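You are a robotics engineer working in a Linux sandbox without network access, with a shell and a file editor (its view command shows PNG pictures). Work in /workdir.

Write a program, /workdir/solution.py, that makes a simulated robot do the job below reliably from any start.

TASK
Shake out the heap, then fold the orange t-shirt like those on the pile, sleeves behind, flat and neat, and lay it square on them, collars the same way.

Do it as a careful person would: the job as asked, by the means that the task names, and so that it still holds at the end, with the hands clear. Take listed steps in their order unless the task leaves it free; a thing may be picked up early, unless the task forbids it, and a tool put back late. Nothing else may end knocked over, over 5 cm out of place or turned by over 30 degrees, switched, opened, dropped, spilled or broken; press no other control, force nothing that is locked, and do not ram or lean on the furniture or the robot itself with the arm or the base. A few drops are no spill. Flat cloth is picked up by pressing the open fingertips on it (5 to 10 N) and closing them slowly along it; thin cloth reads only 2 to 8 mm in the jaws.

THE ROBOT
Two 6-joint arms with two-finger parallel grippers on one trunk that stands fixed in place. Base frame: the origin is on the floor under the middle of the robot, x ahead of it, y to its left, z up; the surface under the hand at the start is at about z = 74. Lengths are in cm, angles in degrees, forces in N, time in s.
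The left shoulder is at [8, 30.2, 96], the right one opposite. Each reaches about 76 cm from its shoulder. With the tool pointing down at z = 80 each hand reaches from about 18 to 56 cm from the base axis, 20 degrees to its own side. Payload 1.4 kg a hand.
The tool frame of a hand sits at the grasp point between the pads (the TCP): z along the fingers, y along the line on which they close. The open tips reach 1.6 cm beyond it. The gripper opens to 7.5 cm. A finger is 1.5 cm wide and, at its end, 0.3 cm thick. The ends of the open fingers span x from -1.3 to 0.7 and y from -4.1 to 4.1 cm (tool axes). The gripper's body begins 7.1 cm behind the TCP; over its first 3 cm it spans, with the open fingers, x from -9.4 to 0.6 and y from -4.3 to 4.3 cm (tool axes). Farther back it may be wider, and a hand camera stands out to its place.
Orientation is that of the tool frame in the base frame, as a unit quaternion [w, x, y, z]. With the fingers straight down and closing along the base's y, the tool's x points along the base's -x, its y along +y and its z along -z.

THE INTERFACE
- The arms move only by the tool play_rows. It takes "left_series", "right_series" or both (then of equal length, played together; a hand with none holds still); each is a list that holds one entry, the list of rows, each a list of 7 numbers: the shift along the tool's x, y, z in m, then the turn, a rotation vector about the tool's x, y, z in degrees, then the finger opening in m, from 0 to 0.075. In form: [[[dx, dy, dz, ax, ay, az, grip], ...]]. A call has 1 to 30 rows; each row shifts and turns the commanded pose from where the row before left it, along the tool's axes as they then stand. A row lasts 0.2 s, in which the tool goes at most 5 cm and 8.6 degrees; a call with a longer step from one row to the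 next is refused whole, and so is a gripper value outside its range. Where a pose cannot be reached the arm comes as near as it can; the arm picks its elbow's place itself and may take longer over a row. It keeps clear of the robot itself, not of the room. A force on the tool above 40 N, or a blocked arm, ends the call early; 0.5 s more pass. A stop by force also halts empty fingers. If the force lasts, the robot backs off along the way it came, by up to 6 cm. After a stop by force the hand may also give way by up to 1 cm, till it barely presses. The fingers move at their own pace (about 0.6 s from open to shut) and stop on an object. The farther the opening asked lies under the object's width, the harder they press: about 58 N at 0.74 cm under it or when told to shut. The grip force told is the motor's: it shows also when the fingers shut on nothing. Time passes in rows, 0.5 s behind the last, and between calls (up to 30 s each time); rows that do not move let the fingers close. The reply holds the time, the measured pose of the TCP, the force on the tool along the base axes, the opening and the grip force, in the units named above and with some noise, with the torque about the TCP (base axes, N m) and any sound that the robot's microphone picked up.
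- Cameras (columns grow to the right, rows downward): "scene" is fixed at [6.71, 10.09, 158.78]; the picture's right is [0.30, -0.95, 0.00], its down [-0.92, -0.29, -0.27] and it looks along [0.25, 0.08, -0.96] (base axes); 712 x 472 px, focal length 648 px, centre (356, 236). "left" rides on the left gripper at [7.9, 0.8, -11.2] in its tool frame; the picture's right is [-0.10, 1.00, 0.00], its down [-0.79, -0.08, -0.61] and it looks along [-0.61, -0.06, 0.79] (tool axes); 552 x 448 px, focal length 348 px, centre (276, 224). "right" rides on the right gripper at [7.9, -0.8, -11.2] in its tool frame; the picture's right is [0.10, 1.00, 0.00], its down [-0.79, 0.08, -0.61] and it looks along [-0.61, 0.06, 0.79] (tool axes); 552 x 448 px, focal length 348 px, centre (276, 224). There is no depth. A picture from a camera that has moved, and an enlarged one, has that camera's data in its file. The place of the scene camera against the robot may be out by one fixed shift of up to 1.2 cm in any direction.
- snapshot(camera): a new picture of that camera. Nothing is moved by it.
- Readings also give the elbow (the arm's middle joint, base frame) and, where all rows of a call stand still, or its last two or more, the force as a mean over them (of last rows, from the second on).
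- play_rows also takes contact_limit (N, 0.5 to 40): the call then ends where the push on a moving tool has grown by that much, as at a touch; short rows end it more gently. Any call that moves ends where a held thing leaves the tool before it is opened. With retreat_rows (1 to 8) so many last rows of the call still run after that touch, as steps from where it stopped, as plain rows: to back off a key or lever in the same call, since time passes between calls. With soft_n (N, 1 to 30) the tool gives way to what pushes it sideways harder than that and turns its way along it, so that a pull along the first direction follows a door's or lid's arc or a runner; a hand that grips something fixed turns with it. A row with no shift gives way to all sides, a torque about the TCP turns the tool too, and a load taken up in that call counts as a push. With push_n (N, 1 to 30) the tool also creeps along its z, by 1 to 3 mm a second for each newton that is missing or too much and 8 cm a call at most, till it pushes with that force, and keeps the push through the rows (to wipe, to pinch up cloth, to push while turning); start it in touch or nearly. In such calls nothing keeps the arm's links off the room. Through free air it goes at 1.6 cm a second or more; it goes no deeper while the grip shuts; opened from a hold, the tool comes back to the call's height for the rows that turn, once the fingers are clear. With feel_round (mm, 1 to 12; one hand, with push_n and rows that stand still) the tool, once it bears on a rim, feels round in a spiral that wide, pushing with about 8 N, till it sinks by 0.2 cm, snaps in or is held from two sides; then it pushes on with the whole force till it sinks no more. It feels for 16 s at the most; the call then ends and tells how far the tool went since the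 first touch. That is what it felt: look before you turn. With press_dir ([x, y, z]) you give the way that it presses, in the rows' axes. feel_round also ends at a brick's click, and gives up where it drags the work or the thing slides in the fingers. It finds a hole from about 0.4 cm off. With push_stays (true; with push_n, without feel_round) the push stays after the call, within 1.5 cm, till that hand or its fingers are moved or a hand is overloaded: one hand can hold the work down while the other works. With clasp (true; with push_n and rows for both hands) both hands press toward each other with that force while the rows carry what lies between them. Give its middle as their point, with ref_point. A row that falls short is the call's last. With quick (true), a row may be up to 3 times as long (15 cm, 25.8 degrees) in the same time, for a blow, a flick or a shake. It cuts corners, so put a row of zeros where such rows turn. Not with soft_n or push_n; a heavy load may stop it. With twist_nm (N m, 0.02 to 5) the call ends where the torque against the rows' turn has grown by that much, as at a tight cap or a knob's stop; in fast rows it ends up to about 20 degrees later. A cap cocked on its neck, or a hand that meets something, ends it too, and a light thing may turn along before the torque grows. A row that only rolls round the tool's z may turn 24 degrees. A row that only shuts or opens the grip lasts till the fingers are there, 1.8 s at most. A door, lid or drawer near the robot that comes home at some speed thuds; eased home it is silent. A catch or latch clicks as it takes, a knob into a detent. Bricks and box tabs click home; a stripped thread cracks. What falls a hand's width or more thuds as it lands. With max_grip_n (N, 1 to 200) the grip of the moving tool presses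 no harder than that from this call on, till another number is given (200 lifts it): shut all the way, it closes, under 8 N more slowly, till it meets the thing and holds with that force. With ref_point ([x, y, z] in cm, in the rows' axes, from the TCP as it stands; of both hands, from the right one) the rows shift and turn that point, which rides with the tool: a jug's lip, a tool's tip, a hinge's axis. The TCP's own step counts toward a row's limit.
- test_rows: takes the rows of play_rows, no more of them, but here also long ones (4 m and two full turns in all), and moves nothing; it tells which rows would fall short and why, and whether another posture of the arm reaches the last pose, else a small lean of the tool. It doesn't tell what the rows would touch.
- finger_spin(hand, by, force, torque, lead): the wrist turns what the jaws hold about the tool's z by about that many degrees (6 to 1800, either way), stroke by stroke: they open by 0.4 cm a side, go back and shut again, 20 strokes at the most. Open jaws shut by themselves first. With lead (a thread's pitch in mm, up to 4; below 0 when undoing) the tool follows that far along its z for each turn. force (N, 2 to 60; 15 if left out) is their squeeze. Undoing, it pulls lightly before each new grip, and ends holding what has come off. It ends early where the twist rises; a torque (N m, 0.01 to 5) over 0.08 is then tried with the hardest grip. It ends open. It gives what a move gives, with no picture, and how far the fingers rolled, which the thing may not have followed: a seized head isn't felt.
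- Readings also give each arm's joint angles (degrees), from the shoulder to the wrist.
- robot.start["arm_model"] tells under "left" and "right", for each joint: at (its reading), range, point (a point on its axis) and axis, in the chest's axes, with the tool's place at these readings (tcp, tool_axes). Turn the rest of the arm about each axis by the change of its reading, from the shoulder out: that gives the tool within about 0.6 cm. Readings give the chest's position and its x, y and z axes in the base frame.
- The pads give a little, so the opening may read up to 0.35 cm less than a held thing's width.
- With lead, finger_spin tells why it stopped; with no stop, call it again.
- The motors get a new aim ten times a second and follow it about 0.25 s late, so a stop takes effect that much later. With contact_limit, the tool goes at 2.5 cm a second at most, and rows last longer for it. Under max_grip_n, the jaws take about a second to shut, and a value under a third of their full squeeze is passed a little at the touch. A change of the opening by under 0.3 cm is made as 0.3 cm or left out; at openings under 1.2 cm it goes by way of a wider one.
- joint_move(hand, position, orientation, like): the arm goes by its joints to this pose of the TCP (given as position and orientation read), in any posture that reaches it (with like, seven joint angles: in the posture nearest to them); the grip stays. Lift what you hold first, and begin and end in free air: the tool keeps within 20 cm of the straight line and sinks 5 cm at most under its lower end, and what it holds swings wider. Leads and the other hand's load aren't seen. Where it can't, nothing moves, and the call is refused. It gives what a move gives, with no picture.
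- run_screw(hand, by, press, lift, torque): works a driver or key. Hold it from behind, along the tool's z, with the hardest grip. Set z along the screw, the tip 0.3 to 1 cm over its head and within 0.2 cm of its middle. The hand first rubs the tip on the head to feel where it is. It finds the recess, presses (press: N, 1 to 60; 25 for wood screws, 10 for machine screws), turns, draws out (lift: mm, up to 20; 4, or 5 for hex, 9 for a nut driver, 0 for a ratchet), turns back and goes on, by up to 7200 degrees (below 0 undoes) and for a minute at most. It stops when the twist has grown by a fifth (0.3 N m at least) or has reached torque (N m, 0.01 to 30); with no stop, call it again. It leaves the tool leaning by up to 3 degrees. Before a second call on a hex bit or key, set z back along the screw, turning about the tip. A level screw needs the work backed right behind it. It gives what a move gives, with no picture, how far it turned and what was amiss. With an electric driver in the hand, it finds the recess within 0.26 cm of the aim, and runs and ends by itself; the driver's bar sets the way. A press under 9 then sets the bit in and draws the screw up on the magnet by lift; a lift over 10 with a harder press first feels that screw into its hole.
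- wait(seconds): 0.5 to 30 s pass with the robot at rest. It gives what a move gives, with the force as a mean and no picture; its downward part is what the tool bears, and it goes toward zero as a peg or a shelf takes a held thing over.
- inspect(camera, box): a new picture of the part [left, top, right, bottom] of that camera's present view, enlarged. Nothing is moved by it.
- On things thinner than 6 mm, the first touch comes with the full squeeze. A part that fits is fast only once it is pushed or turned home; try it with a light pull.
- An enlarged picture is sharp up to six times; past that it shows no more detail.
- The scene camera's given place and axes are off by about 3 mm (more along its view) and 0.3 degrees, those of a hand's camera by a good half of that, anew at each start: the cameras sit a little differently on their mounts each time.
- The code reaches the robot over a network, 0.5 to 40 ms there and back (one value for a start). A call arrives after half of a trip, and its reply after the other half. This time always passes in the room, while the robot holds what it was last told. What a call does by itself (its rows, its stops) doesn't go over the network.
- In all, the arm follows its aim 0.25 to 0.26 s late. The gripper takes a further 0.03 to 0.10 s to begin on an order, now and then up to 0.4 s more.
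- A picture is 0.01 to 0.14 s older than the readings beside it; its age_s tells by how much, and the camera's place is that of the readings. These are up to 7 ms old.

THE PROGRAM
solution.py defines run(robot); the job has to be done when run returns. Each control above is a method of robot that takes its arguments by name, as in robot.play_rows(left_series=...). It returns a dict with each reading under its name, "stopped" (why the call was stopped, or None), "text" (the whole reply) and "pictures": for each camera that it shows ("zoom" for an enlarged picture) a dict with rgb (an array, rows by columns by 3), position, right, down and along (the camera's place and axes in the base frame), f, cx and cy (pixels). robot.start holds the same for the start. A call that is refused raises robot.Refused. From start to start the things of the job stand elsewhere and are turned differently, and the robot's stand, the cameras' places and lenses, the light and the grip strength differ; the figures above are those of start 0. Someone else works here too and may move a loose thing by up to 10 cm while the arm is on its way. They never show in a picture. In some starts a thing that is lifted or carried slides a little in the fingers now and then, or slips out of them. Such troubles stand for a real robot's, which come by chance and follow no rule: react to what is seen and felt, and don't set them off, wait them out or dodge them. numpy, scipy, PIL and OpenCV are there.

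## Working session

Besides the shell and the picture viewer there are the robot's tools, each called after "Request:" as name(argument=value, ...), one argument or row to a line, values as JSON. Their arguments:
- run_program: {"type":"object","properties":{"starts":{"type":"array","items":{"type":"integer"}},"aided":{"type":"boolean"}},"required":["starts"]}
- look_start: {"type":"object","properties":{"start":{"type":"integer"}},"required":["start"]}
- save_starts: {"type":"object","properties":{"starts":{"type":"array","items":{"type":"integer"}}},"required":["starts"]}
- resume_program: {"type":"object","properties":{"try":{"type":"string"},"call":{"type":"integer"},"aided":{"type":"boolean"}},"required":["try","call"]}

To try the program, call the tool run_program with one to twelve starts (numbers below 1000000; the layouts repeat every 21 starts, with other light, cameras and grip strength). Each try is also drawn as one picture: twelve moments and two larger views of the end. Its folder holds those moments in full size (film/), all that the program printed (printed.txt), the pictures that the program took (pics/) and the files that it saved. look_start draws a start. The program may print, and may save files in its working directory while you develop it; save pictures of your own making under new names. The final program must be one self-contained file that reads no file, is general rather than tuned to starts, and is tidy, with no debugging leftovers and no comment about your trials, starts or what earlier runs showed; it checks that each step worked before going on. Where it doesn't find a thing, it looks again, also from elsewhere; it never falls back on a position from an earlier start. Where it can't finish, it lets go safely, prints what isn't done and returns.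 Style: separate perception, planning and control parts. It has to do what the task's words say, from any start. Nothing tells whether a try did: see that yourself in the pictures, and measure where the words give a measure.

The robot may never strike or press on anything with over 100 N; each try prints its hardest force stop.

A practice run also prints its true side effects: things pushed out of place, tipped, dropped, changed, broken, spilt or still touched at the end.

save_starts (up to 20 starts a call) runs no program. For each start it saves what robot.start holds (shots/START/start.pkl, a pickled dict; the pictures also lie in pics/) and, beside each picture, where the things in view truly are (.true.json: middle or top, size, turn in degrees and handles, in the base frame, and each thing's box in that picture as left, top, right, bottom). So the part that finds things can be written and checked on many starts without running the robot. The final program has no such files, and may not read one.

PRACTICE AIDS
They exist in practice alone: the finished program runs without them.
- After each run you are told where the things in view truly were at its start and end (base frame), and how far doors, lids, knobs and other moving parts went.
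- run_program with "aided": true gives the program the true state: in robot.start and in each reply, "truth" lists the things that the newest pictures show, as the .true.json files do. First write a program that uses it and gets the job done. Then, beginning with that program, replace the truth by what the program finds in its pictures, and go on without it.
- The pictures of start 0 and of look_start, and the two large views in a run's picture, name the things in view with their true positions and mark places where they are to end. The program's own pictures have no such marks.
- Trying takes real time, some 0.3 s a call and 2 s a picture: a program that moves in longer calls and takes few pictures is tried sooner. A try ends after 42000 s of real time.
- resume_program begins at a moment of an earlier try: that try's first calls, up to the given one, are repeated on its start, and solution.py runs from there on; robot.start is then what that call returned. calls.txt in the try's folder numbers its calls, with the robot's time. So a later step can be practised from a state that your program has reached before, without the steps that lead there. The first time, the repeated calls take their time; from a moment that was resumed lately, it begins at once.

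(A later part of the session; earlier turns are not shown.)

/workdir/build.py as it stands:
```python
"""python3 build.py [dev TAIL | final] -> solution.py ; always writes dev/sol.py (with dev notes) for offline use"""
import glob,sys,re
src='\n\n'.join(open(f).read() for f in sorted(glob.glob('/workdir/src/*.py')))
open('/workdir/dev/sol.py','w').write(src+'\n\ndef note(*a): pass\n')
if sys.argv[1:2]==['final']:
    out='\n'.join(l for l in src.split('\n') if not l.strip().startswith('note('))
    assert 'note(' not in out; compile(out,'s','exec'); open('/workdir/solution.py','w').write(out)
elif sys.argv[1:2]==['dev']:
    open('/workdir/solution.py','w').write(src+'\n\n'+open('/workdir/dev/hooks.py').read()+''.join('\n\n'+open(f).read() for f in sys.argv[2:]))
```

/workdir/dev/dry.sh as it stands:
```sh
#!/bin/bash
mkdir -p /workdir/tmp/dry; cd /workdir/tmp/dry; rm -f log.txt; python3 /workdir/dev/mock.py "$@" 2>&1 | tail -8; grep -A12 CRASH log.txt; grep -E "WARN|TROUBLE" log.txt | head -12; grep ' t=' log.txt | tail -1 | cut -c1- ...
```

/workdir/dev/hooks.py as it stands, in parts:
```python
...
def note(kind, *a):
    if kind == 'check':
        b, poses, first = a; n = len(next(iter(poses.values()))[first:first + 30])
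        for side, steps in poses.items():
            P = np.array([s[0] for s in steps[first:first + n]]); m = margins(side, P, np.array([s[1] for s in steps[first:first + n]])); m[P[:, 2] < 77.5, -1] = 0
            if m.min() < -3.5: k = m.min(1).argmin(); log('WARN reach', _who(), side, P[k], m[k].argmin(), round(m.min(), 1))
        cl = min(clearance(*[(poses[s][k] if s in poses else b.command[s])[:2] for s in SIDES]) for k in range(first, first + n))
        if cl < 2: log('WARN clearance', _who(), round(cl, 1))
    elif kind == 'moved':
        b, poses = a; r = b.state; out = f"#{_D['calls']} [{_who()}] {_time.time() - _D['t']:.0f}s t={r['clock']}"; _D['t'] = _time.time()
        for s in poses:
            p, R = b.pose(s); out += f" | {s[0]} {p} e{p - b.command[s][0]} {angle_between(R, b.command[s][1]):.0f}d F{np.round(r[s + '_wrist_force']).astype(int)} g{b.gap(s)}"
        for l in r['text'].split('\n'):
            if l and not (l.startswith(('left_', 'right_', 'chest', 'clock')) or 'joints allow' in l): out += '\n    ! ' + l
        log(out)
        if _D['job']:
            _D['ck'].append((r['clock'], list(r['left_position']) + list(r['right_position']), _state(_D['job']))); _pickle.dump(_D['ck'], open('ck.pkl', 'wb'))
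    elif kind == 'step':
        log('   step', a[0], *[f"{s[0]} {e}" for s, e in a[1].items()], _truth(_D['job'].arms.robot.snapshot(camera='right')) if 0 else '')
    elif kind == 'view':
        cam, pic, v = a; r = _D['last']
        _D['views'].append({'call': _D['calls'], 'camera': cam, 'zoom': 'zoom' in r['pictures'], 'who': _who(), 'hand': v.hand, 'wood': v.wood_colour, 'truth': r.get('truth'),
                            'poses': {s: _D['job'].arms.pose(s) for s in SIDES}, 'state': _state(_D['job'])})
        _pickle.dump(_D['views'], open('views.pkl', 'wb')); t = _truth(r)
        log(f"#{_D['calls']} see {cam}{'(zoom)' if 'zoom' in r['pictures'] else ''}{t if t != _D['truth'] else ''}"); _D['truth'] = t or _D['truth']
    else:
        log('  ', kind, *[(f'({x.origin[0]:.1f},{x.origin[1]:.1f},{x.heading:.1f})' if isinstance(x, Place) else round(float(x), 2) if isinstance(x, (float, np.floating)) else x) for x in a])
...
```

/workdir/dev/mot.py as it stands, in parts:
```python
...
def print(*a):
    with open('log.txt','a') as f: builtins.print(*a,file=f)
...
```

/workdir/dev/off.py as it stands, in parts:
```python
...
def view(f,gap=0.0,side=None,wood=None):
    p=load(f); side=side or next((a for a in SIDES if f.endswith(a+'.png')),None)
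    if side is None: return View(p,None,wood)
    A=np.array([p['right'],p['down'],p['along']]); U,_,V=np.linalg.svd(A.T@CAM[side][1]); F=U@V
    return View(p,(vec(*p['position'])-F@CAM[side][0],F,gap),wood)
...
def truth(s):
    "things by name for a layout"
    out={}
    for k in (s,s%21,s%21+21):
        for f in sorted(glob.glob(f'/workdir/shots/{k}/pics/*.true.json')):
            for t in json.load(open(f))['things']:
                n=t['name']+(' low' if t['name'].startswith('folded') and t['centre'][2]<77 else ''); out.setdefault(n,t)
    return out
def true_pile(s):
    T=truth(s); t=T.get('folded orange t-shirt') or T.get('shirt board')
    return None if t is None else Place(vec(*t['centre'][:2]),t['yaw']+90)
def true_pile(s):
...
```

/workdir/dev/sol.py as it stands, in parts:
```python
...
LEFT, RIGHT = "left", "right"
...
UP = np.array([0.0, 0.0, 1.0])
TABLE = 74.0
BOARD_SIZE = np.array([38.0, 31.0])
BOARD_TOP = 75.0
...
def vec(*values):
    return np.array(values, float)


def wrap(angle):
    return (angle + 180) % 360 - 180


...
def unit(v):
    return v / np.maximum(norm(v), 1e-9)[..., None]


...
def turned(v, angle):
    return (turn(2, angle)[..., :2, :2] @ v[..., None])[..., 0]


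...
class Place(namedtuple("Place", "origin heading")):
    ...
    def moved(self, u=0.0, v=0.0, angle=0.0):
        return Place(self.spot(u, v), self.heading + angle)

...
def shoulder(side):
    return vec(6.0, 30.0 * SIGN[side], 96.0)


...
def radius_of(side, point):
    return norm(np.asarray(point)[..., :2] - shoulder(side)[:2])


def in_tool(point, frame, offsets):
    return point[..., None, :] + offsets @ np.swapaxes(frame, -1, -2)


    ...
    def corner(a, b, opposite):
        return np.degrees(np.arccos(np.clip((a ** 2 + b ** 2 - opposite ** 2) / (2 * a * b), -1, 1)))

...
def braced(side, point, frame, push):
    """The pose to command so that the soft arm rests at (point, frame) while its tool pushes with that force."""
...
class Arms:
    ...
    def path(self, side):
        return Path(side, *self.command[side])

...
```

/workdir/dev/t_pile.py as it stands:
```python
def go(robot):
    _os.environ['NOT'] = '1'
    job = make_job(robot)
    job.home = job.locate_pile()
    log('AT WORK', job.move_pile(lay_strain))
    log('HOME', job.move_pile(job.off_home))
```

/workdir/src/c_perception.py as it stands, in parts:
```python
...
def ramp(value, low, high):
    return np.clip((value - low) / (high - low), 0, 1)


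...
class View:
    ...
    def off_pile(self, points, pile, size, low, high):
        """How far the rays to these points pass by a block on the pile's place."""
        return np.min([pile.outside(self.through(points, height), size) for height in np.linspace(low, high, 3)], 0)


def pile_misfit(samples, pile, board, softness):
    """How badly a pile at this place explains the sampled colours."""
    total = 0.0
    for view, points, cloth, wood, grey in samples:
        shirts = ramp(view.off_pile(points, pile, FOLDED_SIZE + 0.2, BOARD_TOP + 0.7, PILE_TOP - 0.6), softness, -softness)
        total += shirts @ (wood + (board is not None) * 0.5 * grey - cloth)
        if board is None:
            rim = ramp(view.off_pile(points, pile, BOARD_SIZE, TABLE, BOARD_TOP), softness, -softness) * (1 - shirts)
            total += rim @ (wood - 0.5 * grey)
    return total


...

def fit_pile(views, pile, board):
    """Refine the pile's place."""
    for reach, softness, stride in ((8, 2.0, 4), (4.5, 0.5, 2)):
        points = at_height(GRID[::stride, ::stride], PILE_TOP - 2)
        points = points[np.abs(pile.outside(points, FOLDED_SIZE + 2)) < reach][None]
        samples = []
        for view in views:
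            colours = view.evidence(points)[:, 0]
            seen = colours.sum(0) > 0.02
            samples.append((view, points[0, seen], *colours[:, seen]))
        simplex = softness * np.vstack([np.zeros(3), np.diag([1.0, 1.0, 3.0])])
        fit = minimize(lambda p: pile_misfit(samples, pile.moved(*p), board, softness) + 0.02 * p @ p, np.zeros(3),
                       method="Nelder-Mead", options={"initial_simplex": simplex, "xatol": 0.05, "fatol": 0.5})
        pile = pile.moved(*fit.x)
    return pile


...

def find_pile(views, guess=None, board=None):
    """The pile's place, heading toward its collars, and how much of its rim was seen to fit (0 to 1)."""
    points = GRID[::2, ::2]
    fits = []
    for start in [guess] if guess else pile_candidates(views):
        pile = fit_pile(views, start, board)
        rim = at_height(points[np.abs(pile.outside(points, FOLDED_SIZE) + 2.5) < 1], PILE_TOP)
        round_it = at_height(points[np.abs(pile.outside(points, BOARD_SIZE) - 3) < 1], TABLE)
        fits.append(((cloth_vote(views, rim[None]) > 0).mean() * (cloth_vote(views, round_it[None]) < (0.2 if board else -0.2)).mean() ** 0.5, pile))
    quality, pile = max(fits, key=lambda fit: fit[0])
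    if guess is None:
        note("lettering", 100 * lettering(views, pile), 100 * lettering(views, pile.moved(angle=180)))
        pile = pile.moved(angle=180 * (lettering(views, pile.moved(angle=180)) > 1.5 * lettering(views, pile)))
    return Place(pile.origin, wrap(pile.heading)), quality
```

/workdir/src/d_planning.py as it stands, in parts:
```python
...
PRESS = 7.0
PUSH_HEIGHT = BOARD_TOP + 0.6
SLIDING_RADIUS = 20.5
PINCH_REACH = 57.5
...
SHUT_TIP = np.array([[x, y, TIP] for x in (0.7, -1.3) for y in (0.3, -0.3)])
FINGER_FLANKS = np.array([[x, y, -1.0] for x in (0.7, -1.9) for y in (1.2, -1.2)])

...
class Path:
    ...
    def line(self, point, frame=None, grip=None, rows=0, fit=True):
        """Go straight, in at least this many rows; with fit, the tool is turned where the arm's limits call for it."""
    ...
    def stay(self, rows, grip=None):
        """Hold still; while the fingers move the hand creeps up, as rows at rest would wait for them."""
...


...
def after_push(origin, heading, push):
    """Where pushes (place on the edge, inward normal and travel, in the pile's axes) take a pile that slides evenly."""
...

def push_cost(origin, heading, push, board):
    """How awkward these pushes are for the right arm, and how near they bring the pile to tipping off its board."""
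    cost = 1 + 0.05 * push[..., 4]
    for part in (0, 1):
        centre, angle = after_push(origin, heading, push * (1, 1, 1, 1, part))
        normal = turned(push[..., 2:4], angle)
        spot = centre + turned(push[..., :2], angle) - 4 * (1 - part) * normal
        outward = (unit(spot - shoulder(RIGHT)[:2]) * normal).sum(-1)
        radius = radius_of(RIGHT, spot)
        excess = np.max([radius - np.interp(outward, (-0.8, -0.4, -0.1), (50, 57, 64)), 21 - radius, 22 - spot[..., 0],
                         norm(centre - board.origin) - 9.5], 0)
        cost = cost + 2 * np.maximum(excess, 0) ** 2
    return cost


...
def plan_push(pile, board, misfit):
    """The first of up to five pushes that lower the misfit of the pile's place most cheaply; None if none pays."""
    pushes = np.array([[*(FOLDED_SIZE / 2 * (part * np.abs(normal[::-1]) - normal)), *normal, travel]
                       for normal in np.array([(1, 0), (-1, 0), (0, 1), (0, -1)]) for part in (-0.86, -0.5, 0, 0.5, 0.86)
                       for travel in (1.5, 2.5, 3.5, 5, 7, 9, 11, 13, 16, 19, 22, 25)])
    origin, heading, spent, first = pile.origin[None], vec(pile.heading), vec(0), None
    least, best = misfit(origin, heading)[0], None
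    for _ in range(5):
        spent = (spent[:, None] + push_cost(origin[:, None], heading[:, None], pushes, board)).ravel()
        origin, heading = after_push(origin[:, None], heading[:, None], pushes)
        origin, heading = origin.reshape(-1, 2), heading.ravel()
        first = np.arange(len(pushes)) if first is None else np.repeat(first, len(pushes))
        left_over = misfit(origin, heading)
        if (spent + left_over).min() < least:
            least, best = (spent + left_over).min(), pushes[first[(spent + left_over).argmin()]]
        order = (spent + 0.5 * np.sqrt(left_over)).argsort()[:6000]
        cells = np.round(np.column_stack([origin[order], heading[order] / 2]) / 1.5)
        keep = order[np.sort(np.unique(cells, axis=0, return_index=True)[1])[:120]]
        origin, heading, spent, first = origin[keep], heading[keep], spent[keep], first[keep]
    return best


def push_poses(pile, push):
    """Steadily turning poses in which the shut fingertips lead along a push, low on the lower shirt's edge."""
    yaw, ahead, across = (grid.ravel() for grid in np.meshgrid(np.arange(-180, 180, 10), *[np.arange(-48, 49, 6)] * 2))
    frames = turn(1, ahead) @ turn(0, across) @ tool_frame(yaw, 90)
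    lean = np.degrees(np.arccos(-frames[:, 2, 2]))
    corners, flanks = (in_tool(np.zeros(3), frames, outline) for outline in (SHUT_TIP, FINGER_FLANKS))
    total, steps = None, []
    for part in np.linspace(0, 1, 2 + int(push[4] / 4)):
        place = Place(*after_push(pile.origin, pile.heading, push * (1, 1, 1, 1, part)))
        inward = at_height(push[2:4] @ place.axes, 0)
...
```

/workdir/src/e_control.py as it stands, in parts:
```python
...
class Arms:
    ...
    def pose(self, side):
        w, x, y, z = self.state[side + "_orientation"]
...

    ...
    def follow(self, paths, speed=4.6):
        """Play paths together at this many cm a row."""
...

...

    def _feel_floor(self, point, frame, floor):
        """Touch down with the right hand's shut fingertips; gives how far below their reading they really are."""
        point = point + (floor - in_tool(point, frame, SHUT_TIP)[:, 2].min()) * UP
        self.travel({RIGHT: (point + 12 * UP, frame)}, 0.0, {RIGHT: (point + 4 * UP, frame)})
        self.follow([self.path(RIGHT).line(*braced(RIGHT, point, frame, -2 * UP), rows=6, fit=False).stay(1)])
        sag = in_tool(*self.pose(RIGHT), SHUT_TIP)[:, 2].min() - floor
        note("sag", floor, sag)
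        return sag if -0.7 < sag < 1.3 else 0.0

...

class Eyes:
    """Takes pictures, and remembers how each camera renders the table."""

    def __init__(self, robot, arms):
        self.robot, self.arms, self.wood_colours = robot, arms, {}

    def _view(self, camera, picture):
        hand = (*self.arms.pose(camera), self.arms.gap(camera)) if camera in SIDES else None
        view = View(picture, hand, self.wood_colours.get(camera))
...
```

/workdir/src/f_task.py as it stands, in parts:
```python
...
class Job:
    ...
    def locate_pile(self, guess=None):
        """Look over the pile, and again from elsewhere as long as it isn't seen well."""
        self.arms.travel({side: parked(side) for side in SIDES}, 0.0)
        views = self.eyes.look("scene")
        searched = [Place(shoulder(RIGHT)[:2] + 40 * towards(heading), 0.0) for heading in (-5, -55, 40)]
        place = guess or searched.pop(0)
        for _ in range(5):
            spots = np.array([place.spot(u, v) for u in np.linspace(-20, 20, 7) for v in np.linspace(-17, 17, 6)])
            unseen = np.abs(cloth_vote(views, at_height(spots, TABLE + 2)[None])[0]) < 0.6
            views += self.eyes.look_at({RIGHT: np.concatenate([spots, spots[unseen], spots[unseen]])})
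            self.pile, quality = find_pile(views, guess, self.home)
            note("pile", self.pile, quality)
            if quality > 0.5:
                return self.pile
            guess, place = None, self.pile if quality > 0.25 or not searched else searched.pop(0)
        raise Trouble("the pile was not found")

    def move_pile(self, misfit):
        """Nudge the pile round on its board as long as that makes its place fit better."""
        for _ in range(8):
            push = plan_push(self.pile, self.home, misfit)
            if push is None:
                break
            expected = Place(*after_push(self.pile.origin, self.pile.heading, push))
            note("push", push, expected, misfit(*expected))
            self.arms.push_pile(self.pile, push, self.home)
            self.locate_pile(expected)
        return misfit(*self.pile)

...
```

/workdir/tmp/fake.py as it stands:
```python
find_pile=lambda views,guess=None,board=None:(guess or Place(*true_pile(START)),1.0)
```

```bash
cd /workdir && python3 - <<'E'
import sys; sys.path.insert(0,'dev')
from off import *
for s in range(21):
    p=true_pile(s); T=truth(s); print(s, None if p is None else (p.origin, wrap(p.heading)), T['orange t-shirt']['centre'])
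E
cat dev/e9.py
```

```text
0 (array([ 47.3, -39.5]), -17.0) [32.4, 16.4, 78.6]
1 (array([ 45.9, -33.7]), 11.0) [32.4, 16.4, 78.6]
2 (array([ 50. , -36.1]), -5.0) [32.4, 16.4, 78.6]
3 (array([ 49.6, -30.2]), 17.0) [31.4, 23.5, 78.1]
4 (array([ 47.5, -36.3]), -14.0) [32.4, 16.4, 78.6]
5 (array([ 46.4, -31.7]), 13.0) [27.6, 20.5, 78.1]
6 None [31.4, 18.5, 78.1]
7 (array([ 40.9, -32.3]), 2.0) [27.6, 20.5, 78.1]
8 (array([ 42.7, -32.8]), 5.0) [27.6, 20.5, 78.1]
9 (array([ 49.4, -35.4]), -19.0) [31.6, 17.6, 78.6]
10 (array([ 58.8, -26.4]), 20.0) [37.6, 20.5, 78.1]
11 (array([ 43.7, -33.5]), -8.0) [32.4, 16.3, 78.6]
12 (array([ 20.4, -62.9]), -62.0) [41.1, -19.1, 78.1]
13 (array([ 43.3, -32. ]), 11.0) [31.6, 22.6, 78.6]
14 (array([ 42.6, -34. ]), 9.0) [27.6, 20.5, 78.1]
15 (array([ 49.1, -33.3]), -9.0) [32.4, 16.4, 78.6]
16 (array([ 50. , -31.1]), 20.0) [32.6, 15.5, 78.1]
17 None [27.6, 20.5, 78.1]
18 (array([ 39.6, -36.6]), 13.0) [27.6, 15.5, 78.1]
19 (array([ 46.1, -31.6]), 24.0) [31.4, 23.5, 78.1]
20 None [32.4, 16.4, 78.6]
import sys; sys.path.insert(0,'/workdir/dev')
from arm import *
import arm
L,R=LEFT,RIGHT
def run(robot):
    try: go(robot)
    except SystemExit as e: log('ABORT',e)
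def go(robot):
    b=Arms(robot); b.restore('028_start13')
    arm.VIEW={L:(vec(30,52,105),72),R:(vec(30,-22,105),72)}
    ca=2.7; ax=towards(ca); lat=towards(ca+90); m=vec(23.6,10.2)
    K={a:m+30.7*ax+SIGN[a]*21.7*lat for a in SIDES}
    tg=pinch_pair({a:(*K[a],ca+90) for a in SIDES}); pinch(b,tg,opening=.05)
    Y={a:yaw_of(tg[a][1])-ca for a in SIDES}; mid=(K[L]+K[R])/2; half=22.1; O=vec(36,22); ph=-25
    hold(b,{a:ridge([(0,82),(0,105)],half,ca,Y,mid)[a]+ridge([(8,120)],half,ph,Y,O)[a] for a in SIDES},'liftK',stay=5,speed=4,ahead=ph); log('span',span(b)); shirt(b)
    strokes(b,ridge([(20,120),(32,115),(34,121),(33,112),(32,100),(29,89)],half,ph,Y,O),'flingK',ahead=ph)
    hold(b,ridge([(15,81),(3,78.5),(0,77)],half,ph,Y,O),'layK',speed=3.5,ahead=ph)
    p={a:b.pose(a)[0][:2] for a in SIDES}
    retreat(b); t=look(b)
    lat=unit(p[L]-p[R]); ax=vec(lat[1],-lat[0]); ca=bearing(ax); m=(p[L]+p[R])/2
    pts=blob(b.snap('scene'),m+15*ax); u=(pts-m)@ax; w=(pts-m)@lat; e=w[np.abs(u-5)<1.5]; e=e[np.abs(e)<27]; c=(e.min()+e.max())/2; u0=u[np.abs(w-c+14.3)<1].min()
    log('c',c,'w',e.max()-e.min(),'u0',u0,'hem',[(np.round((vec(*h[:2])-m)@ax-u0,1),np.round((vec(*h[:2])-m)@lat-c,1)) for h in t['own_corners']+[t['neck']]])
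    B=m+(u0+1.8)*ax+(c-14.3)*lat; A=B+27*ax
    tg=pinch_pair({L:(*B,ca+90),R:(*A,ca+90)},yaws={a:(ca,20) for a in SIDES}); pinch(b,tg,opening=.045); b.snap(L); b.snap(R)
    Y={a:yaw_of(tg[a][1])-ca-90 for a in SIDES}; half=13.8; mid=(A+B)/2
    W={a:ridge([(0,82),(4,100)],half,ca+90,Y,mid)[a]+ridge([(0,116)],half,35,Y,(42,8))[a]+ridge([(34,124)],half,0,Y,(0,10))[a] for a in SIDES}
    hold(b,W,'liftJ',stay=5,speed=3,ahead=None); log('span',span(b)); shirt(b); b.snap(L); b.snap(R)
    hold(b,ridge([(38,118),(56,105.5)],half,0,Y,(0,10)),'outJ',speed=2.5); shirt(b)
    hold(b,ridge([(52,103),(27,79.5),(26,77.3)],half,0,Y,(0,10)),'layJ',speed=2.5)
    retreat(b); t=look(b)
```

Request:
run_program(
  starts=[1,19,0,18,6,17,20,16],
  aided=true,
)

```text
start 1: the program ran to its end; ended at 157 s after 140 calls; force stops 0; side effects: none; picture: runs/036_start1/film.png
truly, at the start (base frame, cm): orange t-shirt middle [32.4, 16.4, 78.6], its own corners (two of the hem, then the upper outer ends) [[42.2, 12.1, 74.2], [39.0, 14.0, 74.1], [42.0, 20.3, 77.0], [41.9, 18.9, 74.4]], the middle of its top edge [26.6, 18.5, 81.9], 12% lying open; folded orange t-shirt middle [45.9, -33.7, 77.9], turned -79.0 degrees; folded orange t-shirt middle [45.2, -33.2, 76.0], turned -82.0 degrees
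truly, at the end (base frame, cm): orange t-shirt middle [32.4, 16.4, 78.6], its own corners (two of the hem, then the upper outer ends) [[42.2, 12.1, 74.2], [39.0, 14.0, 74.1], [42.0, 20.3, 77.0], [41.9, 18.9, 74.4]], the middle of its top edge [26.6, 18.5, 81.9], 12% lying open; folded orange t-shirt middle [49.0, -32.7, 77.9], turned -89.0 degrees; folded orange t-shirt middle [46.9, -33.2, 76.0], turned -85.0 degrees; shirt board middle [45.7, -33.4, 74.5], turned -81.0 degrees

start 19: the program ran to its end; ended at 202 s after 181 calls; force stops 0; side effects: none; picture: runs/036_start19/film.png
truly, at the start (base frame, cm): orange t-shirt middle [31.4, 23.5, 78.1], its own corners (two of the hem, then the upper outer ends) [[21.9, 22.2, 74.9], [32.3, 25.7, 74.1], [22.8, 12.8, 74.8], [23.9, 29.9, 74.1]], the middle of its top edge [42.0, 20.0, 74.4], 12% lying open; folded orange t-shirt middle [46.1, -31.6, 77.9], turned -66.0 degrees; folded orange t-shirt middle [45.4, -31.3, 76.0], turned -68.0 degrees; shirt board middle [45.9, -31.4, 74.5], turned -67.0 degrees
truly, at the end (base frame, cm): orange t-shirt middle [31.4, 23.5, 78.1], its own corners (two of the hem, then the upper outer ends) [[21.9, 22.2, 74.9], [32.3, 25.7, 74.1], [22.8, 12.8, 74.8], [23.9, 29.9, 74.1]], the middle of its top edge [42.0, 20.0, 74.4], 12% lying open; folded orange t-shirt middle [49.6, -29.1, 77.9], turned -69.0 degrees; folded orange t-shirt middle [48.1, -32.5, 76.0], turned -78.0 degrees; shirt board middle [46.0, -31.1, 74.5], turned -67.0 degrees

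start 0: the program ran to its end; ended at 187 s after 153 calls; force stops 0; side effects: promo pile was pushed out of place; picture: runs/036_start0/film.png
truly, at the start (base frame, cm): orange t-shirt middle [32.4, 16.4, 78.6], its own corners (two of the hem, then the upper outer ends) [[42.2, 12.1, 74.2], [39.0, 14.0, 74.1], [42.0, 20.3, 77.0], [41.9, 18.9, 74.4]], the middle of its top edge [26.6, 18.5, 81.9], 12% lying open
truly, at the end (base frame, cm): orange t-shirt middle [32.4, 16.4, 78.6], its own corners (two of the hem, then the upper outer ends) [[42.2, 12.1, 74.2], [39.0, 14.0, 74.1], [42.0, 20.3, 77.0], [41.9, 18.9, 74.4]], the middle of its top edge [26.6, 18.5, 81.9], 12% lying open; shirt board middle [47.5, -39.0, 74.5], turned -109.0 degrees; folded orange t-shirt middle [53.8, -45.9, 77.9], turned -117.0 degrees; folded orange t-shirt middle [53.0, -46.3, 76.0], turned -114.0 degrees

start 18: the program ran to its end; ended at 198 s after 176 calls; force stops 0; side effects: none; picture: runs/036_start18/film.png
truly, at the start (base frame, cm): orange t-shirt middle [27.6, 15.5, 78.1], its own corners (two of the hem, then the upper outer ends) [[37.1, 16.8, 74.9], [26.8, 13.3, 74.1], [36.3, 26.2, 74.8], [35.2, 9.1, 74.1]], the middle of its top edge [17.0, 18.9, 74.4], 12% lying open
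truly, at the end (base frame, cm): orange t-shirt middle [27.6, 15.5, 78.1], its own corners (two of the hem, then the upper outer ends) [[37.1, 16.8, 74.9], [26.8, 13.3, 74.1], [36.3, 26.2, 74.8], [35.2, 9.1, 74.1]], the middle of its top edge [17.0, 18.9, 74.4], 12% lying open; folded orange t-shirt middle [41.1, -36.0, 77.9], turned -80.0 degrees; folded orange t-shirt middle [40.8, -37.3, 76.0], turned -82.0 degrees; shirt board middle [39.4, -36.1, 74.5], turned -78.0 degrees

start 6: the program ran to its end; ended at 50 s after 38 calls; force stops 0; side effects: promo pile was pushed out of place; picture: runs/036_start6/film.png
truly, at the start (base frame, cm): orange t-shirt middle [31.4, 18.5, 78.1], its own corners (two of the hem, then the upper outer ends) [[21.9, 17.2, 74.9], [32.3, 20.7, 74.1], [22.7, 7.8, 74.8], [23.9, 24.9, 74.1]], the middle of its top edge [42.0, 15.0, 74.4], 12% lying open
truly, at the end (base frame, cm): orange t-shirt middle [31.4, 18.5, 78.1], its own corners (two of the hem, then the upper outer ends) [[21.9, 17.2, 74.9], [32.3, 20.7, 74.1], [22.7, 7.8, 74.8], [23.9, 24.9, 74.1]], the middle of its top edge [42.0, 15.0, 74.4], 12% lying open; shirt board middle [51.0, -34.3, 74.5], turned -101.0 degrees; folded orange t-shirt middle [54.3, -31.7, 76.0], turned -133.0 degrees; folded orange t-shirt middle [56.3, -31.1, 77.9], turned -141.0 degrees

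start 17: the program ran to its end; ended at 138 s after 108 calls; force stops 0; side effects: none; picture: runs/036_start17/film.png
truly, at the start (base frame, cm): orange t-shirt middle [27.6, 20.5, 78.1], its own corners (two of the hem, then the upper outer ends) [[37.1, 21.8, 74.9], [26.8, 18.3, 74.1], [36.3, 31.2, 74.8], [35.2, 14.1, 74.1]], the middle of its top edge [17.0, 23.9, 74.4], 12% lying open
truly, at the end (base frame, cm): orange t-shirt middle [27.6, 20.5, 78.1], its own corners (two of the hem, then the upper outer ends) [[37.1, 21.8, 74.9], [26.8, 18.3, 74.1], [36.3, 31.2, 74.8], [35.2, 14.1, 74.1]], the middle of its top edge [17.0, 23.9, 74.4], 12% lying open; folded orange t-shirt middle [46.5, -34.8, 77.9], turned -91.0 degrees; folded orange t-shirt middle [45.6, -37.5, 76.0], turned -97.0 degrees; shirt board middle [43.7, -35.6, 74.5], turned -94.0 degrees

start 20: the program ran to its end; ended at 145 s after 115 calls; force stops 0; side effects: promo pile was pushed out of place; picture: runs/036_start20/film.png
truly, at the start (base frame, cm): orange t-shirt middle [32.4, 16.4, 78.6], its own corners (two of the hem, then the upper outer ends) [[42.2, 12.1, 74.2], [39.0, 14.0, 74.1], [42.0, 20.3, 77.0], [41.9, 18.9, 74.4]], the middle of its top edge [26.6, 18.5, 81.9], 12% lying open
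truly, at the end (base frame, cm): orange t-shirt middle [32.4, 16.4, 78.6], its own corners (two of the hem, then the upper outer ends) [[42.2, 12.1, 74.2], [39.0, 14.0, 74.1], [42.0, 20.3, 77.0], [41.9, 18.9, 74.4]], the middle of its top edge [26.6, 18.5, 81.9], 12% lying open; folded orange t-shirt middle [56.2, -35.7, 77.9], turned -98.0 degrees; folded orange t-shirt middle [55.5, -36.0, 76.0], turned -104.0 degrees; shirt board middle [47.8, -34.6, 74.5], turned -100.0 degrees

start 16: the program ran to its end; ended at 193 s after 168 calls; force stops 0; side effects: promo pile was pushed out of place; picture: runs/036_start16/film.png
truly, at the start (base frame, cm): orange t-shirt middle [32.6, 15.5, 78.1], its own corners (two of the hem, then the upper outer ends) [[42.1, 16.8, 74.9], [31.8, 13.3, 74.1], [41.3, 26.2, 74.8], [40.2, 9.1, 74.1]], the middle of its top edge [22.0, 18.9, 74.4], 12% lying open; folded orange t-shirt middle [50.0, -31.1, 77.9], turned -70.0 degrees; folded orange t-shirt middle [49.2, -30.8, 76.0], turned -73.0 degrees; shirt board middle [49.7, -30.9, 74.5], turned -71.0 degrees
truly, at the end (base frame, cm): orange t-shirt middle [32.6, 15.5, 78.1], its own corners (two of the hem, then the upper outer ends) [[42.1, 16.8, 74.9], [31.8, 13.3, 74.1], [41.3, 26.2, 74.8], [40.2, 9.1, 74.1]], the middle of its top edge [22.0, 18.9, 74.4], 12% lying open; folded orange t-shirt middle [58.0, -29.3, 77.9], turned -73.0 degrees; shirt board middle [50.2, -30.3, 74.5], turned -73.0 degrees; folded orange t-shirt middle [56.7, -30.6, 76.0], turned -77.0 degrees
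truly, parts that move: left curtain slides from 0 (shut) to 806 (open) mm: 644.6 at the start, 644.6 to 644.6 on the way, 644.6 at the end
```

```bash
cd /workdir && for s in 1 19 6; do echo == $s; grep -E "push \[|AT WORK|HOME|TROUBLE|CRASH|   pile |see right|sag" runs/036_start$s/log.txt | cut -c1-150; done; sed -n 8,40p runs/036_start1/log.txt | cut -c1-170
```

```text
== 1
#5 see right
#6 see right(zoom)
   pile (46.0,-32.9,9.2) 0.65
   push [16.  14.3  0.  -1.  13. ] (46.1,-41.0,-8.4) 148.61
   sag 74.0 -0.69
#22 see right
#23 see right(zoom)
   pile (44.7,-37.6,-2.2) 0.62
   push [16.  14.3  0.  -1.   5. ] (44.4,-40.7,-9.0) 140.3
   sag 75.0 -0.72
#37 see right
#38 see right(zoom)
   pile (44.1,-37.8,-3.2) 0.59
   push [16.  14.3  0.  -1.   7. ] (43.5,-42.1,-12.7) 130.23
   sag 75.0 -0.73
#52 see right
#53 see right(zoom)
   pile (43.3,-38.6,-5.7) 0.51
   push [-16.  -14.3   0.    1.   25. ] (49.2,-24.5,-39.6) 6.35
   sag 74.0 0.37
#72 see right P78 [49.3, -28.2] -48.0 P76 [49.4, -27.7] -43.0 P74 [45.7, -33.4] 9.0
#73 see right(zoom)
   pile (49.0,-27.8,-44.3) 0.79
   push [-18.6  12.3   1.    0.    7. ] (52.4,-31.7,-53.0) 0.11
   sag 74.0 -0.43
#87 see right P78 [51.7, -30.9] -55.0 P74 [45.7, -33.4] 9.0 P76 [50.7, -29.3] -47.0
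#88 see right(zoom)
   pile (50.9,-29.0,-49.2) 0.95
AT WORK 0.8916045205323505
   push [-16.   14.3   0.   -1.   25. ] (42.7,-42.0,-15.3) 90.61
   sag 74.0 -0.38
#107 see right P78 [50.1, -35.9] -37.0 P76 [48.8, -34.8] -29.0 P74 [45.7, -33.5] 9.0
#108 see right(zoom)
   pile (48.7,-34.5,-31.9) 0.85
   push [-9.3 14.3  0.  -1.  11. ] (44.7,-42.7,-20.3) 114.08
   sag 74.0 -0.27
#123 see right
#124 see right(zoom)
   pile (47.2,-41.7,-12.5) 0.7
   push [  9.3 -14.3   0.    1.   11. ] (48.2,-32.6,-0.9) 10.68
   sag 74.0 0.1
#139 see right P78 [49.0, -32.7] 1.0 P76 [46.9, -33.2] 5.0 P74 [45.7, -33.4] 9.0
#140 see right(zoom)
   pile (47.7,-32.6,4.4) 0.78
HOME 3.2258792503245104
== 19
#5 see right
   pile (46.2,-32.1,23.2) 0.63
   push [-16.  -14.3   0.    1.    9. ] (44.6,-26.7,11.0) 158.76
   sag 74.0 -0.03
#20 see right
#21 see right(zoom)
   pile (45.1,-26.5,12.8) 0.82
   push [16.  14.3  0.  -1.  22. ] (44.6,-40.0,-17.1) 97.25
   sag 74.0 0.06
#39 see right
   pile (43.5,-34.9,-12.3) 0.5
#41 see right
#42 see right(zoom)
   pile (43.9,-34.9,-13.1) 0.77
   push [-16.  -14.3   0.    1.   19. ] (49.0,-24.4,-38.8) 6.96
   sag 74.0 0.0
#59 see right P78 [48.7, -26.6] -46.0 P74 [45.9, -31.3] 23.0 P76 [48.6, -25.3] -43.0
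#60 see right(zoom)
   pile (49.5,-25.8,-43.1) 0.88
   push [-18.6  12.3   1.    0.    9. ] (53.9,-30.8,-54.2) 0.02
   sag 74.0 0.09
#75 see right P78 [50.9, -30.5] -56.0 P76 [50.8, -28.8] -52.0 P74 [45.9, -31.3] 23.0
#76 see right(zoom)
   pile (51.9,-28.7,-47.5) 0.67
   push [-16.  -14.3   0.    1.    5. ] (54.3,-26.8,-54.2) 0.02
   sag 75.0 -0.27
#90 see right P78 [53.0, -29.0] -64.0 P74 [46.0, -31.3] 23.0 P76 [53.2, -27.4] -59.0
#91 see right(zoom)
   pile (53.7,-28.1,-60.1) 0.86
AT WORK 0.0
   push [-16.   14.3   0.   -1.   25. ] (43.2,-39.2,-26.2) 225.84
   sag 74.0 0.06
#110 see right
   pile (47.9,-39.5,-19.0) 0.49
#112 see right
#113 see right(zoom)
   pile (48.1,-39.6,-19.5) 0.51
   push [-16.   14.3   0.   -1.    3.5] (47.4,-41.6,-14.8) 158.75
   sag 74.0 -0.11
#126 see right
#127 see right(zoom)
   pile (47.7,-41.8,-12.1) 0.54
   push [  9.3 -14.3   0.    1.   19. ] (48.2,-26.1,7.9) 36.77
   sag 74.0 0.06
#144 see right P76 [47.3, -32.0] 8.0 P78 [48.4, -27.5] 14.0 P74 [46.0, -31.1] 23.0
#145 see right(zoom)
   pile (48.3,-29.3,14.0) 0.82
   push [-16.   14.3   0.   -1.    5. ] (49.2,-32.3,20.7) 4.36
   sag 74.0 -0.09
#159 see right P76 [48.6, -34.3] 14.0 P78 [49.9, -30.6] 23.0 P74 [46.0, -31.1] 23.0
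#160 see right(zoom)
   pile (50.6,-32.3,23.6) 0.47
#162 see right P78 [49.9, -30.6] 23.0 P74 [46.0, -31.1] 23.0 P76 [48.6, -34.3] 14.0
   pile (50.3,-31.9,25.6) 0.46
#164 see right
   pile (49.7,-32.0,25.5) 0.49
#166 see right P76 [48.6, -34.3] 14.0 P78 [49.9, -30.6] 23.0 P74 [46.0, -31.1] 23.0
#167 see right(zoom)
   pile (50.4,-31.9,25.9) 0.53
   push [ -9.3 -14.3   0.    1.    1.5] (49.9,-30.7,24.3) 6.74
   sag 74.0 -0.14
#180 see right P78 [49.6, -29.1] 21.0 P76 [48.1, -32.5] 12.0 P74 [46.0, -31.1] 23.0
#181 see right(zoom)
   pile (50.3,-30.7,20.5) 0.76
HOME 8.68549879202329
== 6
#4 see right
   pile (51.4,-35.6,-11.1) 0.56
   push [ 0.  14.3  0.  -1.   9. ] (49.7,-44.4,-11.1) 169.21
   sag 74.0 -0.08
#18 see right P78 [49.7, -43.7] -9.0 P74 [50.9, -34.9] -10.0 P76 [49.5, -41.7] -11.0
   pile (49.9,-43.2,-11.5) 0.58
   push [-16.  -14.3   0.    1.   25. ] (57.1,-29.8,-45.4) 3.6
   sag 74.0 0.23
#36 see right P78 [56.3, -31.1] -51.0 P76 [54.3, -31.7] -43.0 P74 [51.0, -34.3] -11.0
   pile (56.5,-31.8,-45.6) 0.55
   push [-16.  -14.3   0.    1.    5. ] (58.9,-29.8,-52.3) 1.03
TROUBLE a move ended early: out of reach
   pile (46.0,-32.9,9.2) 0.65
   push [16.  14.3  0.  -1.  13. ] (46.1,-41.0,-8.4) 148.61
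   push cost 8.2
#7 [travel<_feel_floor<push_pile] 6s t=8.5 | r [ 58.  -11.4  80.1] e[-0.4  0.1  0.7] 2d F[-1 -1  1] g0.0
#8 [_feel_floor<push_pile<move_pile] 1s t=10.4 | r [ 57.5 -11.7  74.8] e[0.3 0.2 1.8] 1d F[-4 -2  4] g0.0
   sag 74.0 -0.69
#9 [push_pile<move_pile] 1s t=11.7 | r [ 57.7 -11.6  75.3] e[-0.7 -0.1 -1.8] 2d F[-2 -2 -2] g0.0
   step 0 r [-0.7 -0.1 -1.8] 
#10 [push_pile<move_pile] 1s t=12.6 | r [ 57.9 -11.9  75.3] e[-0.5  0.1 -1. ] 2d F[ 7  5 -2] g0.0
   step 1 r [-0.5  0.1 -1. ] 
#11 [push_pile<move_pile] 1s t=13.5 | r [ 57.9 -12.9  75.3] e[-0.7 -0.2 -1.6] 2d F[ 8  6 -3] g0.0
   step 2 r [-0.7 -0.2 -1. ] 
#12 [push_pile<move_pile] 1s t=14.5 | r [ 58.3 -15.4  76.3] e[-0.6 -0.4 -1.2] 2d F[ 8  5 -2] g0.0
   step 3 r [-0.6 -0.4 -0. ] 
#13 [push_pile<move_pile] 1s t=15.6 | r [ 60.  -19.1  76.3] e[-0.5 -0.  -1.2] 1d F[ 8  5 -2] g0.0
   step 4 r [-0.5 -0.   0. ] 
#14 [push_pile<move_pile] 1s t=16.5 | r [ 61.1 -22.5  76.2] e[-0.5 -0.2 -1.3] 2d F[ 8  4 -3] g0.0
   step 5 r [-0.5 -0.2 -0.1] 
#15 [push_pile<move_pile] 1s t=17.4 | r [ 62.  -25.8  76.2] e[-0.6 -0.2 -1.4] 2d F[ 9  4 -3] g0.0
   step 6 r [-0.6 -0.2 -0.1] 
#16 [push_pile<move_pile] 1s t=18.4 | r [ 62.9 -29.   76.6] e[-0.4 -0.2 -1.1] 1d F[ 8  3 -3] g0.0
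   step 7 r [-0.4 -0.2  0.3] 
#17 [push_pile<move_pile] 1s t=19.9 | r [ 64.4 -25.   87.2] e[ 0.5 -0.1 -0.9] 1d F[ 0 -1  0] g0.0
#18 [travel<locate_pile<move_pile] 2s t=22.3 | l [ 18.   52.9 100.4] e[-0.2 -0.   0.4] 1d F[-1  0  2] g0.0 | r [ 18.  -53.9 100. ] e[-0.2 -0.9 -0. ] 3d F[ 1 -3  2] g0.0
#19 see scene P78 [44.1, -39.0] -2.0 P76 [43.8, -37.5] -2.0 P74 [45.7, -33.5] 10.0
#20 see scene(zoom)
#21 [travel<look_at<locate_pile] 3s t=24.6 | r [ 34.1 -53.2 107.7] e[-0.4  0.4 -1.3] 4d F[ 0  0 -1] g0.0
#22 see right
#23 see right(zoom)
   pile (44.7,-37.6,-2.2) 0.62
   push [16.  14.3  0.  -1.   5. ] (44.4,-40.7,-9.0) 140.3
   push cost 8.23
#24 [travel<_feel_floor<push_pile] 3s t=27.9 | r [ 60.9 -18.8  80.9] e[-0.1  0.2  0.6] 1d F[0 1 1] g0.0
```

```bash
cd /workdir
python3 - <<'E'
s=open('src/d_planning.py').read()
s=s.replace('PUSH_HEIGHT = BOARD_TOP + 0.6','PUSH_HEIGHT = TABLE + 0.2').replace('SLIDING_RADIUS = 20.5','SLIDING_RADIUS = 19.0')
s=s.replace("for x in (0.7, -1.9) for y in (1.2, -1.2)])","for x in (0.7, -2.3) for y in (1.8, -1.8)])").replace("FINGER_FLANKS = np.array([[x, y, -1.0]","FINGER_FLANKS = np.array([[x, y, -3.0]")
a=s.index('def push_cost('); b=s.index('def push_poses(')
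s=s[:a]+'''def push_cost(origin, heading, push):
    """How awkward these pushes are for the right arm."""
    cost = 1.5 + 0.03 * push[..., 4]
    for part in (0, 1):
        centre, angle = after_push(origin, heading, push * (1, 1, 1, 1, part))
        normal = turned(push[..., 2:4], angle)
        spot = centre + turned(push[..., :2], angle) - 4 * (1 - part) * normal
        outward = (unit(spot - shoulder(RIGHT)[:2]) * normal).sum(-1)
        radius = radius_of(RIGHT, spot)
        excess = np.max([radius - np.interp(outward, (-0.8, -0.4, -0.1), (48, 52, 56)), 19 - radius, 21 - spot[..., 0]], 0)
        cost = cost + 0.5 * np.maximum(excess, 0) ** 2
    return cost


def lay_strain(origin, heading):
    """How far the arms would have to overreach to lay the shirt on a pile at these places, or it crowds the work."""
    def spot(u, v):
        return origin + turned(vec(u, v), heading)

    excess = np.stack([radius_of(LEFT, spot(-17, -14.3)) - 57, radius_of(RIGHT, spot(10, 15)) - 70,
                       24 - spot(-17, -14.3)[..., 0], spot(-19, 15.5)[..., 1] - 1, (heading + 25) / 5])
    return (np.maximum(excess, 0) ** 2).sum(0) / 6


def plan_push(pile, misfit):
    """The first of up to three pushes that lower the misfit of the pile's place most cheaply; None if none pays."""
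    pushes = np.array([[*(BOARD_SIZE / 2 * (part * np.abs(normal[::-1]) - normal)), *normal, travel]
                       for normal in np.array([(1, 0), (-1, 0), (0, 1), (0, -1)]) for part in np.linspace(-0.84, 0.84, 9)
                       for travel in (2, 3.5, *range(5, 36, 2))])
    origin, heading, spent, first = pile.origin[None], vec(pile.heading), vec(0), None
    least, best = misfit(origin, heading)[0], None
    for _ in range(3):
        spent = (spent[:, None] + push_cost(origin[:, None], heading[:, None], pushes)).ravel()
        origin, heading = after_push(origin[:, None], heading[:, None], pushes)
        origin, heading = origin.reshape(-1, 2), heading.ravel()
        first = np.arange(len(pushes)) if first is None else np.repeat(first, len(pushes))
        left_over = misfit(origin, heading)
        if (spent + left_over).min() < least:
            least, best = (spent + left_over).min(), pushes[first[(spent + left_over).argmin()]]
        keep = (spent + 0.5 * np.sqrt(left_over)).argsort()[:150]
        origin, heading, spent, first = origin[keep], heading[keep], spent[keep], first[keep]
    return best


'''+s[b:]
s=s.replace("low on the lower shirt's edge","low on the board's edge")
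open('src/d_planning.py','w').write(s)

s=open('src/e_control.py').read()
a=s.index('    def _feel_floor('); b=s.index('class Eyes')
s=s[:a]+'''    def _feel_table(self, point, frame):
        """Touch down with the right hand's shut fingertips; gives how far below their reading they really are."""
        point = point + (TABLE - in_tool(point, frame, SHUT_TIP)[:, 2].min()) * UP
        self.travel({RIGHT: (point + 13 * UP, frame)}, 0.0, {RIGHT: (point + 4 * UP, frame)})
        self.follow([self.path(RIGHT).line(*braced(RIGHT, point, frame, -1.5 * UP), rows=6, fit=False).stay(1)])
        sag = in_tool(*self.pose(RIGHT), SHUT_TIP)[:, 2].min() - TABLE
        note("sag", sag)
        return np.clip(sag, -1.0, 1.0)

    def push_pile(self, pile, push):
        """Push the pile by its board with the right hand, keeping the fingertips just off the table."""
        poses = push_poses(pile, push)
        point, frame, inward = poses[0]
        sag = self._feel_table(point - 4 * inward, frame)
        ways = [(point - 2.5 * inward, frame)] + [(point + inward * min(step, 1), frame)
                                                  for step, (point, frame, inward) in enumerate(poses)]
        raised = 0.0
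        for point, frame in ways:
            self.follow([self.path(RIGHT).line(point + (sag + raised) * UP, frame, rows=2, fit=False)], speed=1.8)
            note("step", raised, {RIGHT: self.pose(RIGHT)[0] - point - sag * UP})
            raised += 0.7 * np.clip(point[2] + sag - self.pose(RIGHT)[0][2], -1, 1)
        path, inward = self.path(RIGHT), poses[-1][2]
        self.follow([path.line(path.end - 3.5 * inward + 0.8 * UP, rows=2, fit=False).line(path.end - inward + 12 * UP)])


'''+s[b:]
open('src/e_control.py','w').write(s)

s=open('src/c_perception.py').read()
s=s.replace('def pile_misfit(samples, pile, board, softness)','def pile_misfit(samples, pile, softness)')
s=s.replace('''        total += shirts @ (wood + (board is not None) * 0.5 * grey - cloth)
        if board is None:
            rim = ramp(view.off_pile(points, pile, BOARD_SIZE, TABLE, BOARD_TOP), softness, -softness) * (1 - shirts)
            total += rim @ (wood - 0.5 * grey)
''','''        rim = ramp(view.off_pile(points, pile, BOARD_SIZE, TABLE, BOARD_TOP), softness, -softness) * (1 - shirts)
        total += shirts @ (wood - cloth) + rim @ (wood - 0.5 * grey)
''').replace('def fit_pile(views, pile, board)','def fit_pile(views, pile)').replace('pile.moved(*p), board, softness','pile.moved(*p), softness')
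s=s.replace('def find_pile(views, guess=None, board=None)','def find_pile(views, guess=None)').replace('fit_pile(views, start, board)','fit_pile(views, start)').replace('(0.2 if board else -0.2)','-0.2')
open('src/c_perception.py','w').write(s)
s=open('src/f_task.py').read()
s=s.replace('find_pile(views, guess, self.home)','find_pile(views, guess)').replace('plan_push(self.pile, self.home, misfit)','plan_push(self.pile, misfit)').replace('push_pile(self.pile, push, self.home)','push_pile(self.pile, push)').replace('range(8)','range(5)').replace('Nudge the pile round on its board','Slide the pile about')
open('src/f_task.py','w').write(s)
E
sed -i "s/log('   step', a\[0\]/log('   step', round(a[0], 1)/" dev/hooks.py
python3 build.py dev dev/t_pile.py
for s in 0 10 19 18 3 9 1; do echo == $s; bash dev/dry.sh $s /workdir/tmp/fake.py; grep -E "push |AT WORK|HOME|goal" tmp/dry/log.txt; done 2>&1 | grep -v "^$\|user\|sys"
```

```text
== 0
#65 [travel<look_at<locate_pile] 0s t=80.0 | r [ 47.4 -22.7 
   push [-12.  -15.5   0.    1.   27. ] (58.3,-24.0,-53.7) 0.13
   push cost 6.0
AT WORK 0.13227610940177925
   push [-19. -13.   1.   0.   5.] (60.5,-26.6,-46.7) 222.82
   push cost 4.17
   push [-16.   15.5   0.   -1.   23. ] (53.9,-38.2,-12.5) 21.82
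   push cost 23.23
   push [-16.  -15.5   0.    1.    2. ] (54.2,-37.0,-15.5) 24.0
   push cost 5.03
   push [-4.  15.5  0.  -1.   3.5] (53.4,-40.3,-13.4) 17.63
   push cost 6.21
HOME 17.633363754493754
== 10
#43 [travel<look_at<locate_pile] 0s t=54.2 | r [ 51.8 -19.2 
   push [-16.  -15.5   0.    1.   23. ] (58.1,-13.1,-14.2) 10.26
   push cost 6.47
AT WORK 10.255097143541526
   push [-19. -13.   1.   0.   5.] (61.5,-13.8,-7.1) 134.25
   push cost 5.87
   push [-16.   15.5   0.   -1.   19. ] (62.8,-24.7,21.1) 8.5
   push cost 9.42
HOME 8.503123218927458
== 19
#38 [travel<look_at<locate_pile] 0s t=42.6 | r [ 47.6 -24.3 
   push [-16.  -15.5   0.    1.   27. ] (45.0,-16.1,-16.1) 2.32
   push cost 6.39
AT WORK 2.3207694402530015
   push [-16.   15.5   0.   -1.   27. ] (46.1,-31.6,24.0) 0.0
   push cost 7.58
HOME 0.0
== 18
#62 [travel<look_at<locate_pile] 0s t=69.4 | r [ 32.5 -47.9 
   push [16.  15.5  0.  -1.   7. ] (40.2,-40.7,2.6) 160.65
   push cost 5.41
   push [-12.  -15.5   0.    1.   27. ] (45.3,-22.4,-34.1) 0.12
   push cost 6.64
AT WORK 0.1211645058080037
   push [-16.   15.5   0.   -1.   31. ] (41.9,-39.7,11.9) 6.84
   push cost 8.45
   push [  0.  -15.5   0.    1.    3.5] (41.2,-36.3,11.9) 1.25
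   push cost 5.94
HOME 1.2523531851810081
== 3
#33 [travel<look_at<locate_pile] 0s t=41.4 | r [ 46.4 -41.6 
   push [-16.  -15.5   0.    1.   23. ] (49.6,-16.9,-17.2) 3.15
   push cost 6.07
AT WORK 3.1535767889291275
   push [-16.   15.5   0.   -1.   23. ] (49.6,-30.2,17.0) 0.0
   push cost 7.75
HOME 0.0
== 9
#32 [travel<look_at<locate_pile] 0s t=40.1 | r [ 51.4 -42.2 
   push [-16.  -15.5   0.    1.   25. ] (58.2,-24.0,-56.1) 0.04
   push cost 6.56
AT WORK 0.036875814707997355
   push [-19. -13.   1.   0.  13.] (64.2,-30.4,-37.8) 137.21
   push cost 5.51
HOME 137.21337595746246
== 1
#38 [travel<look_at<locate_pile] 0s t=43.4 | r [ 47.9 -26.7 
   push [-16.  -15.5   0.    1.   25. ] (47.8,-19.4,-26.1) 0.9
   push cost 6.18
AT WORK 0.9004472810923946
   push [-16.   15.5   0.   -1.   25. ] (45.9,-33.7,11.0) 0.0
   push cost 8.21
HOME 0.0
```

```bash
cd /workdir && python3 - <<'E'
s=open('src/d_planning.py').read()
s=s.replace('''    excess = np.stack([radius_of(LEFT, spot(-17, -14.3)) - 57, radius_of(RIGHT, spot(10, 15)) - 70,
                       24 - spot(-17, -14.3)[..., 0], spot(-19, 15.5)[..., 1] - 1, (heading + 25) / 5])''','''    near_right, near_left = spot(-17, -14.3), spot(-17, 15.5)
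    excess = np.stack([radius_of(LEFT, near_right) - np.interp(heading, (-45, -20), (62, 57)), 24 - near_right[..., 0],
                       radius_of(RIGHT, spot(10, 15)) - 70, radius_of(RIGHT, near_left) - 50, near_left[..., 1] - 1,
                       (heading + 25) / 5])''')
s=s.replace("np.interp(outward, (-0.8, -0.4, -0.1), (48, 52, 56))","np.interp(outward, (-0.8, -0.1), (54, 58))")
open('src/d_planning.py','w').write(s)
E
python3 build.py dev dev/t_pile.py
for s in 0 10 9 2 ; do echo == $s; bash dev/dry.sh $s /workdir/tmp/fake.py; grep -E "push |AT WORK|HOME|goal" tmp/dry/log.txt; done 2>&1 | grep -v "^$\|user\|sys"
```

```text
== 0
#31 [travel<look_at<locate_pile] 0s t=37.0 | r [ 42.6 -24.4 
   push [-16.  -15.5   0.    1.   19. ] (53.0,-30.1,-45.2) 0.56
   push cost 6.15
AT WORK 0.5627008995120333
   push [-16.   15.5   0.   -1.   19. ] (47.3,-39.5,-17.0) 0.0
   push cost 13.01
HOME 0.0
== 10
#33 [travel<look_at<locate_pile] 0s t=41.4 | r [ 51.9 -39.9 
   push [-16.  -15.5   0.    1.   21. ] (57.9,-14.3,-11.2) 11.15
   push cost 6.33
AT WORK 11.154636552527897
   push [-16.   15.5   0.   -1.   21. ] (58.8,-26.4,20.0) 0.0
   push cost 8.79
HOME 0.0
== 9
#29 [travel<look_at<locate_pile] 0s t=37.4 | r [ 45.3 -44.8 
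   push [-16.  -15.5   0.    1.   15. ] (53.8,-27.8,-41.3) 0.89
   push cost 5.64
AT WORK 0.8861127680794922
   push [-16.   15.5   0.   -1.   15. ] (49.4,-35.4,-19.0) 0.0
   push cost 14.43
HOME 0.0
== 2
#38 [travel<look_at<locate_pile] 0s t=40.2 | r [ 48.  -31.5 
   push [-16.  -15.5   0.    1.   21. ] (54.3,-24.7,-36.2) 1.06
   push cost 5.95
AT WORK 1.0616265923325472
   push [-16.   15.5   0.   -1.   21. ] (50.0,-36.1,-5.0) 0.0
   push cost 11.9
HOME 0.0
```

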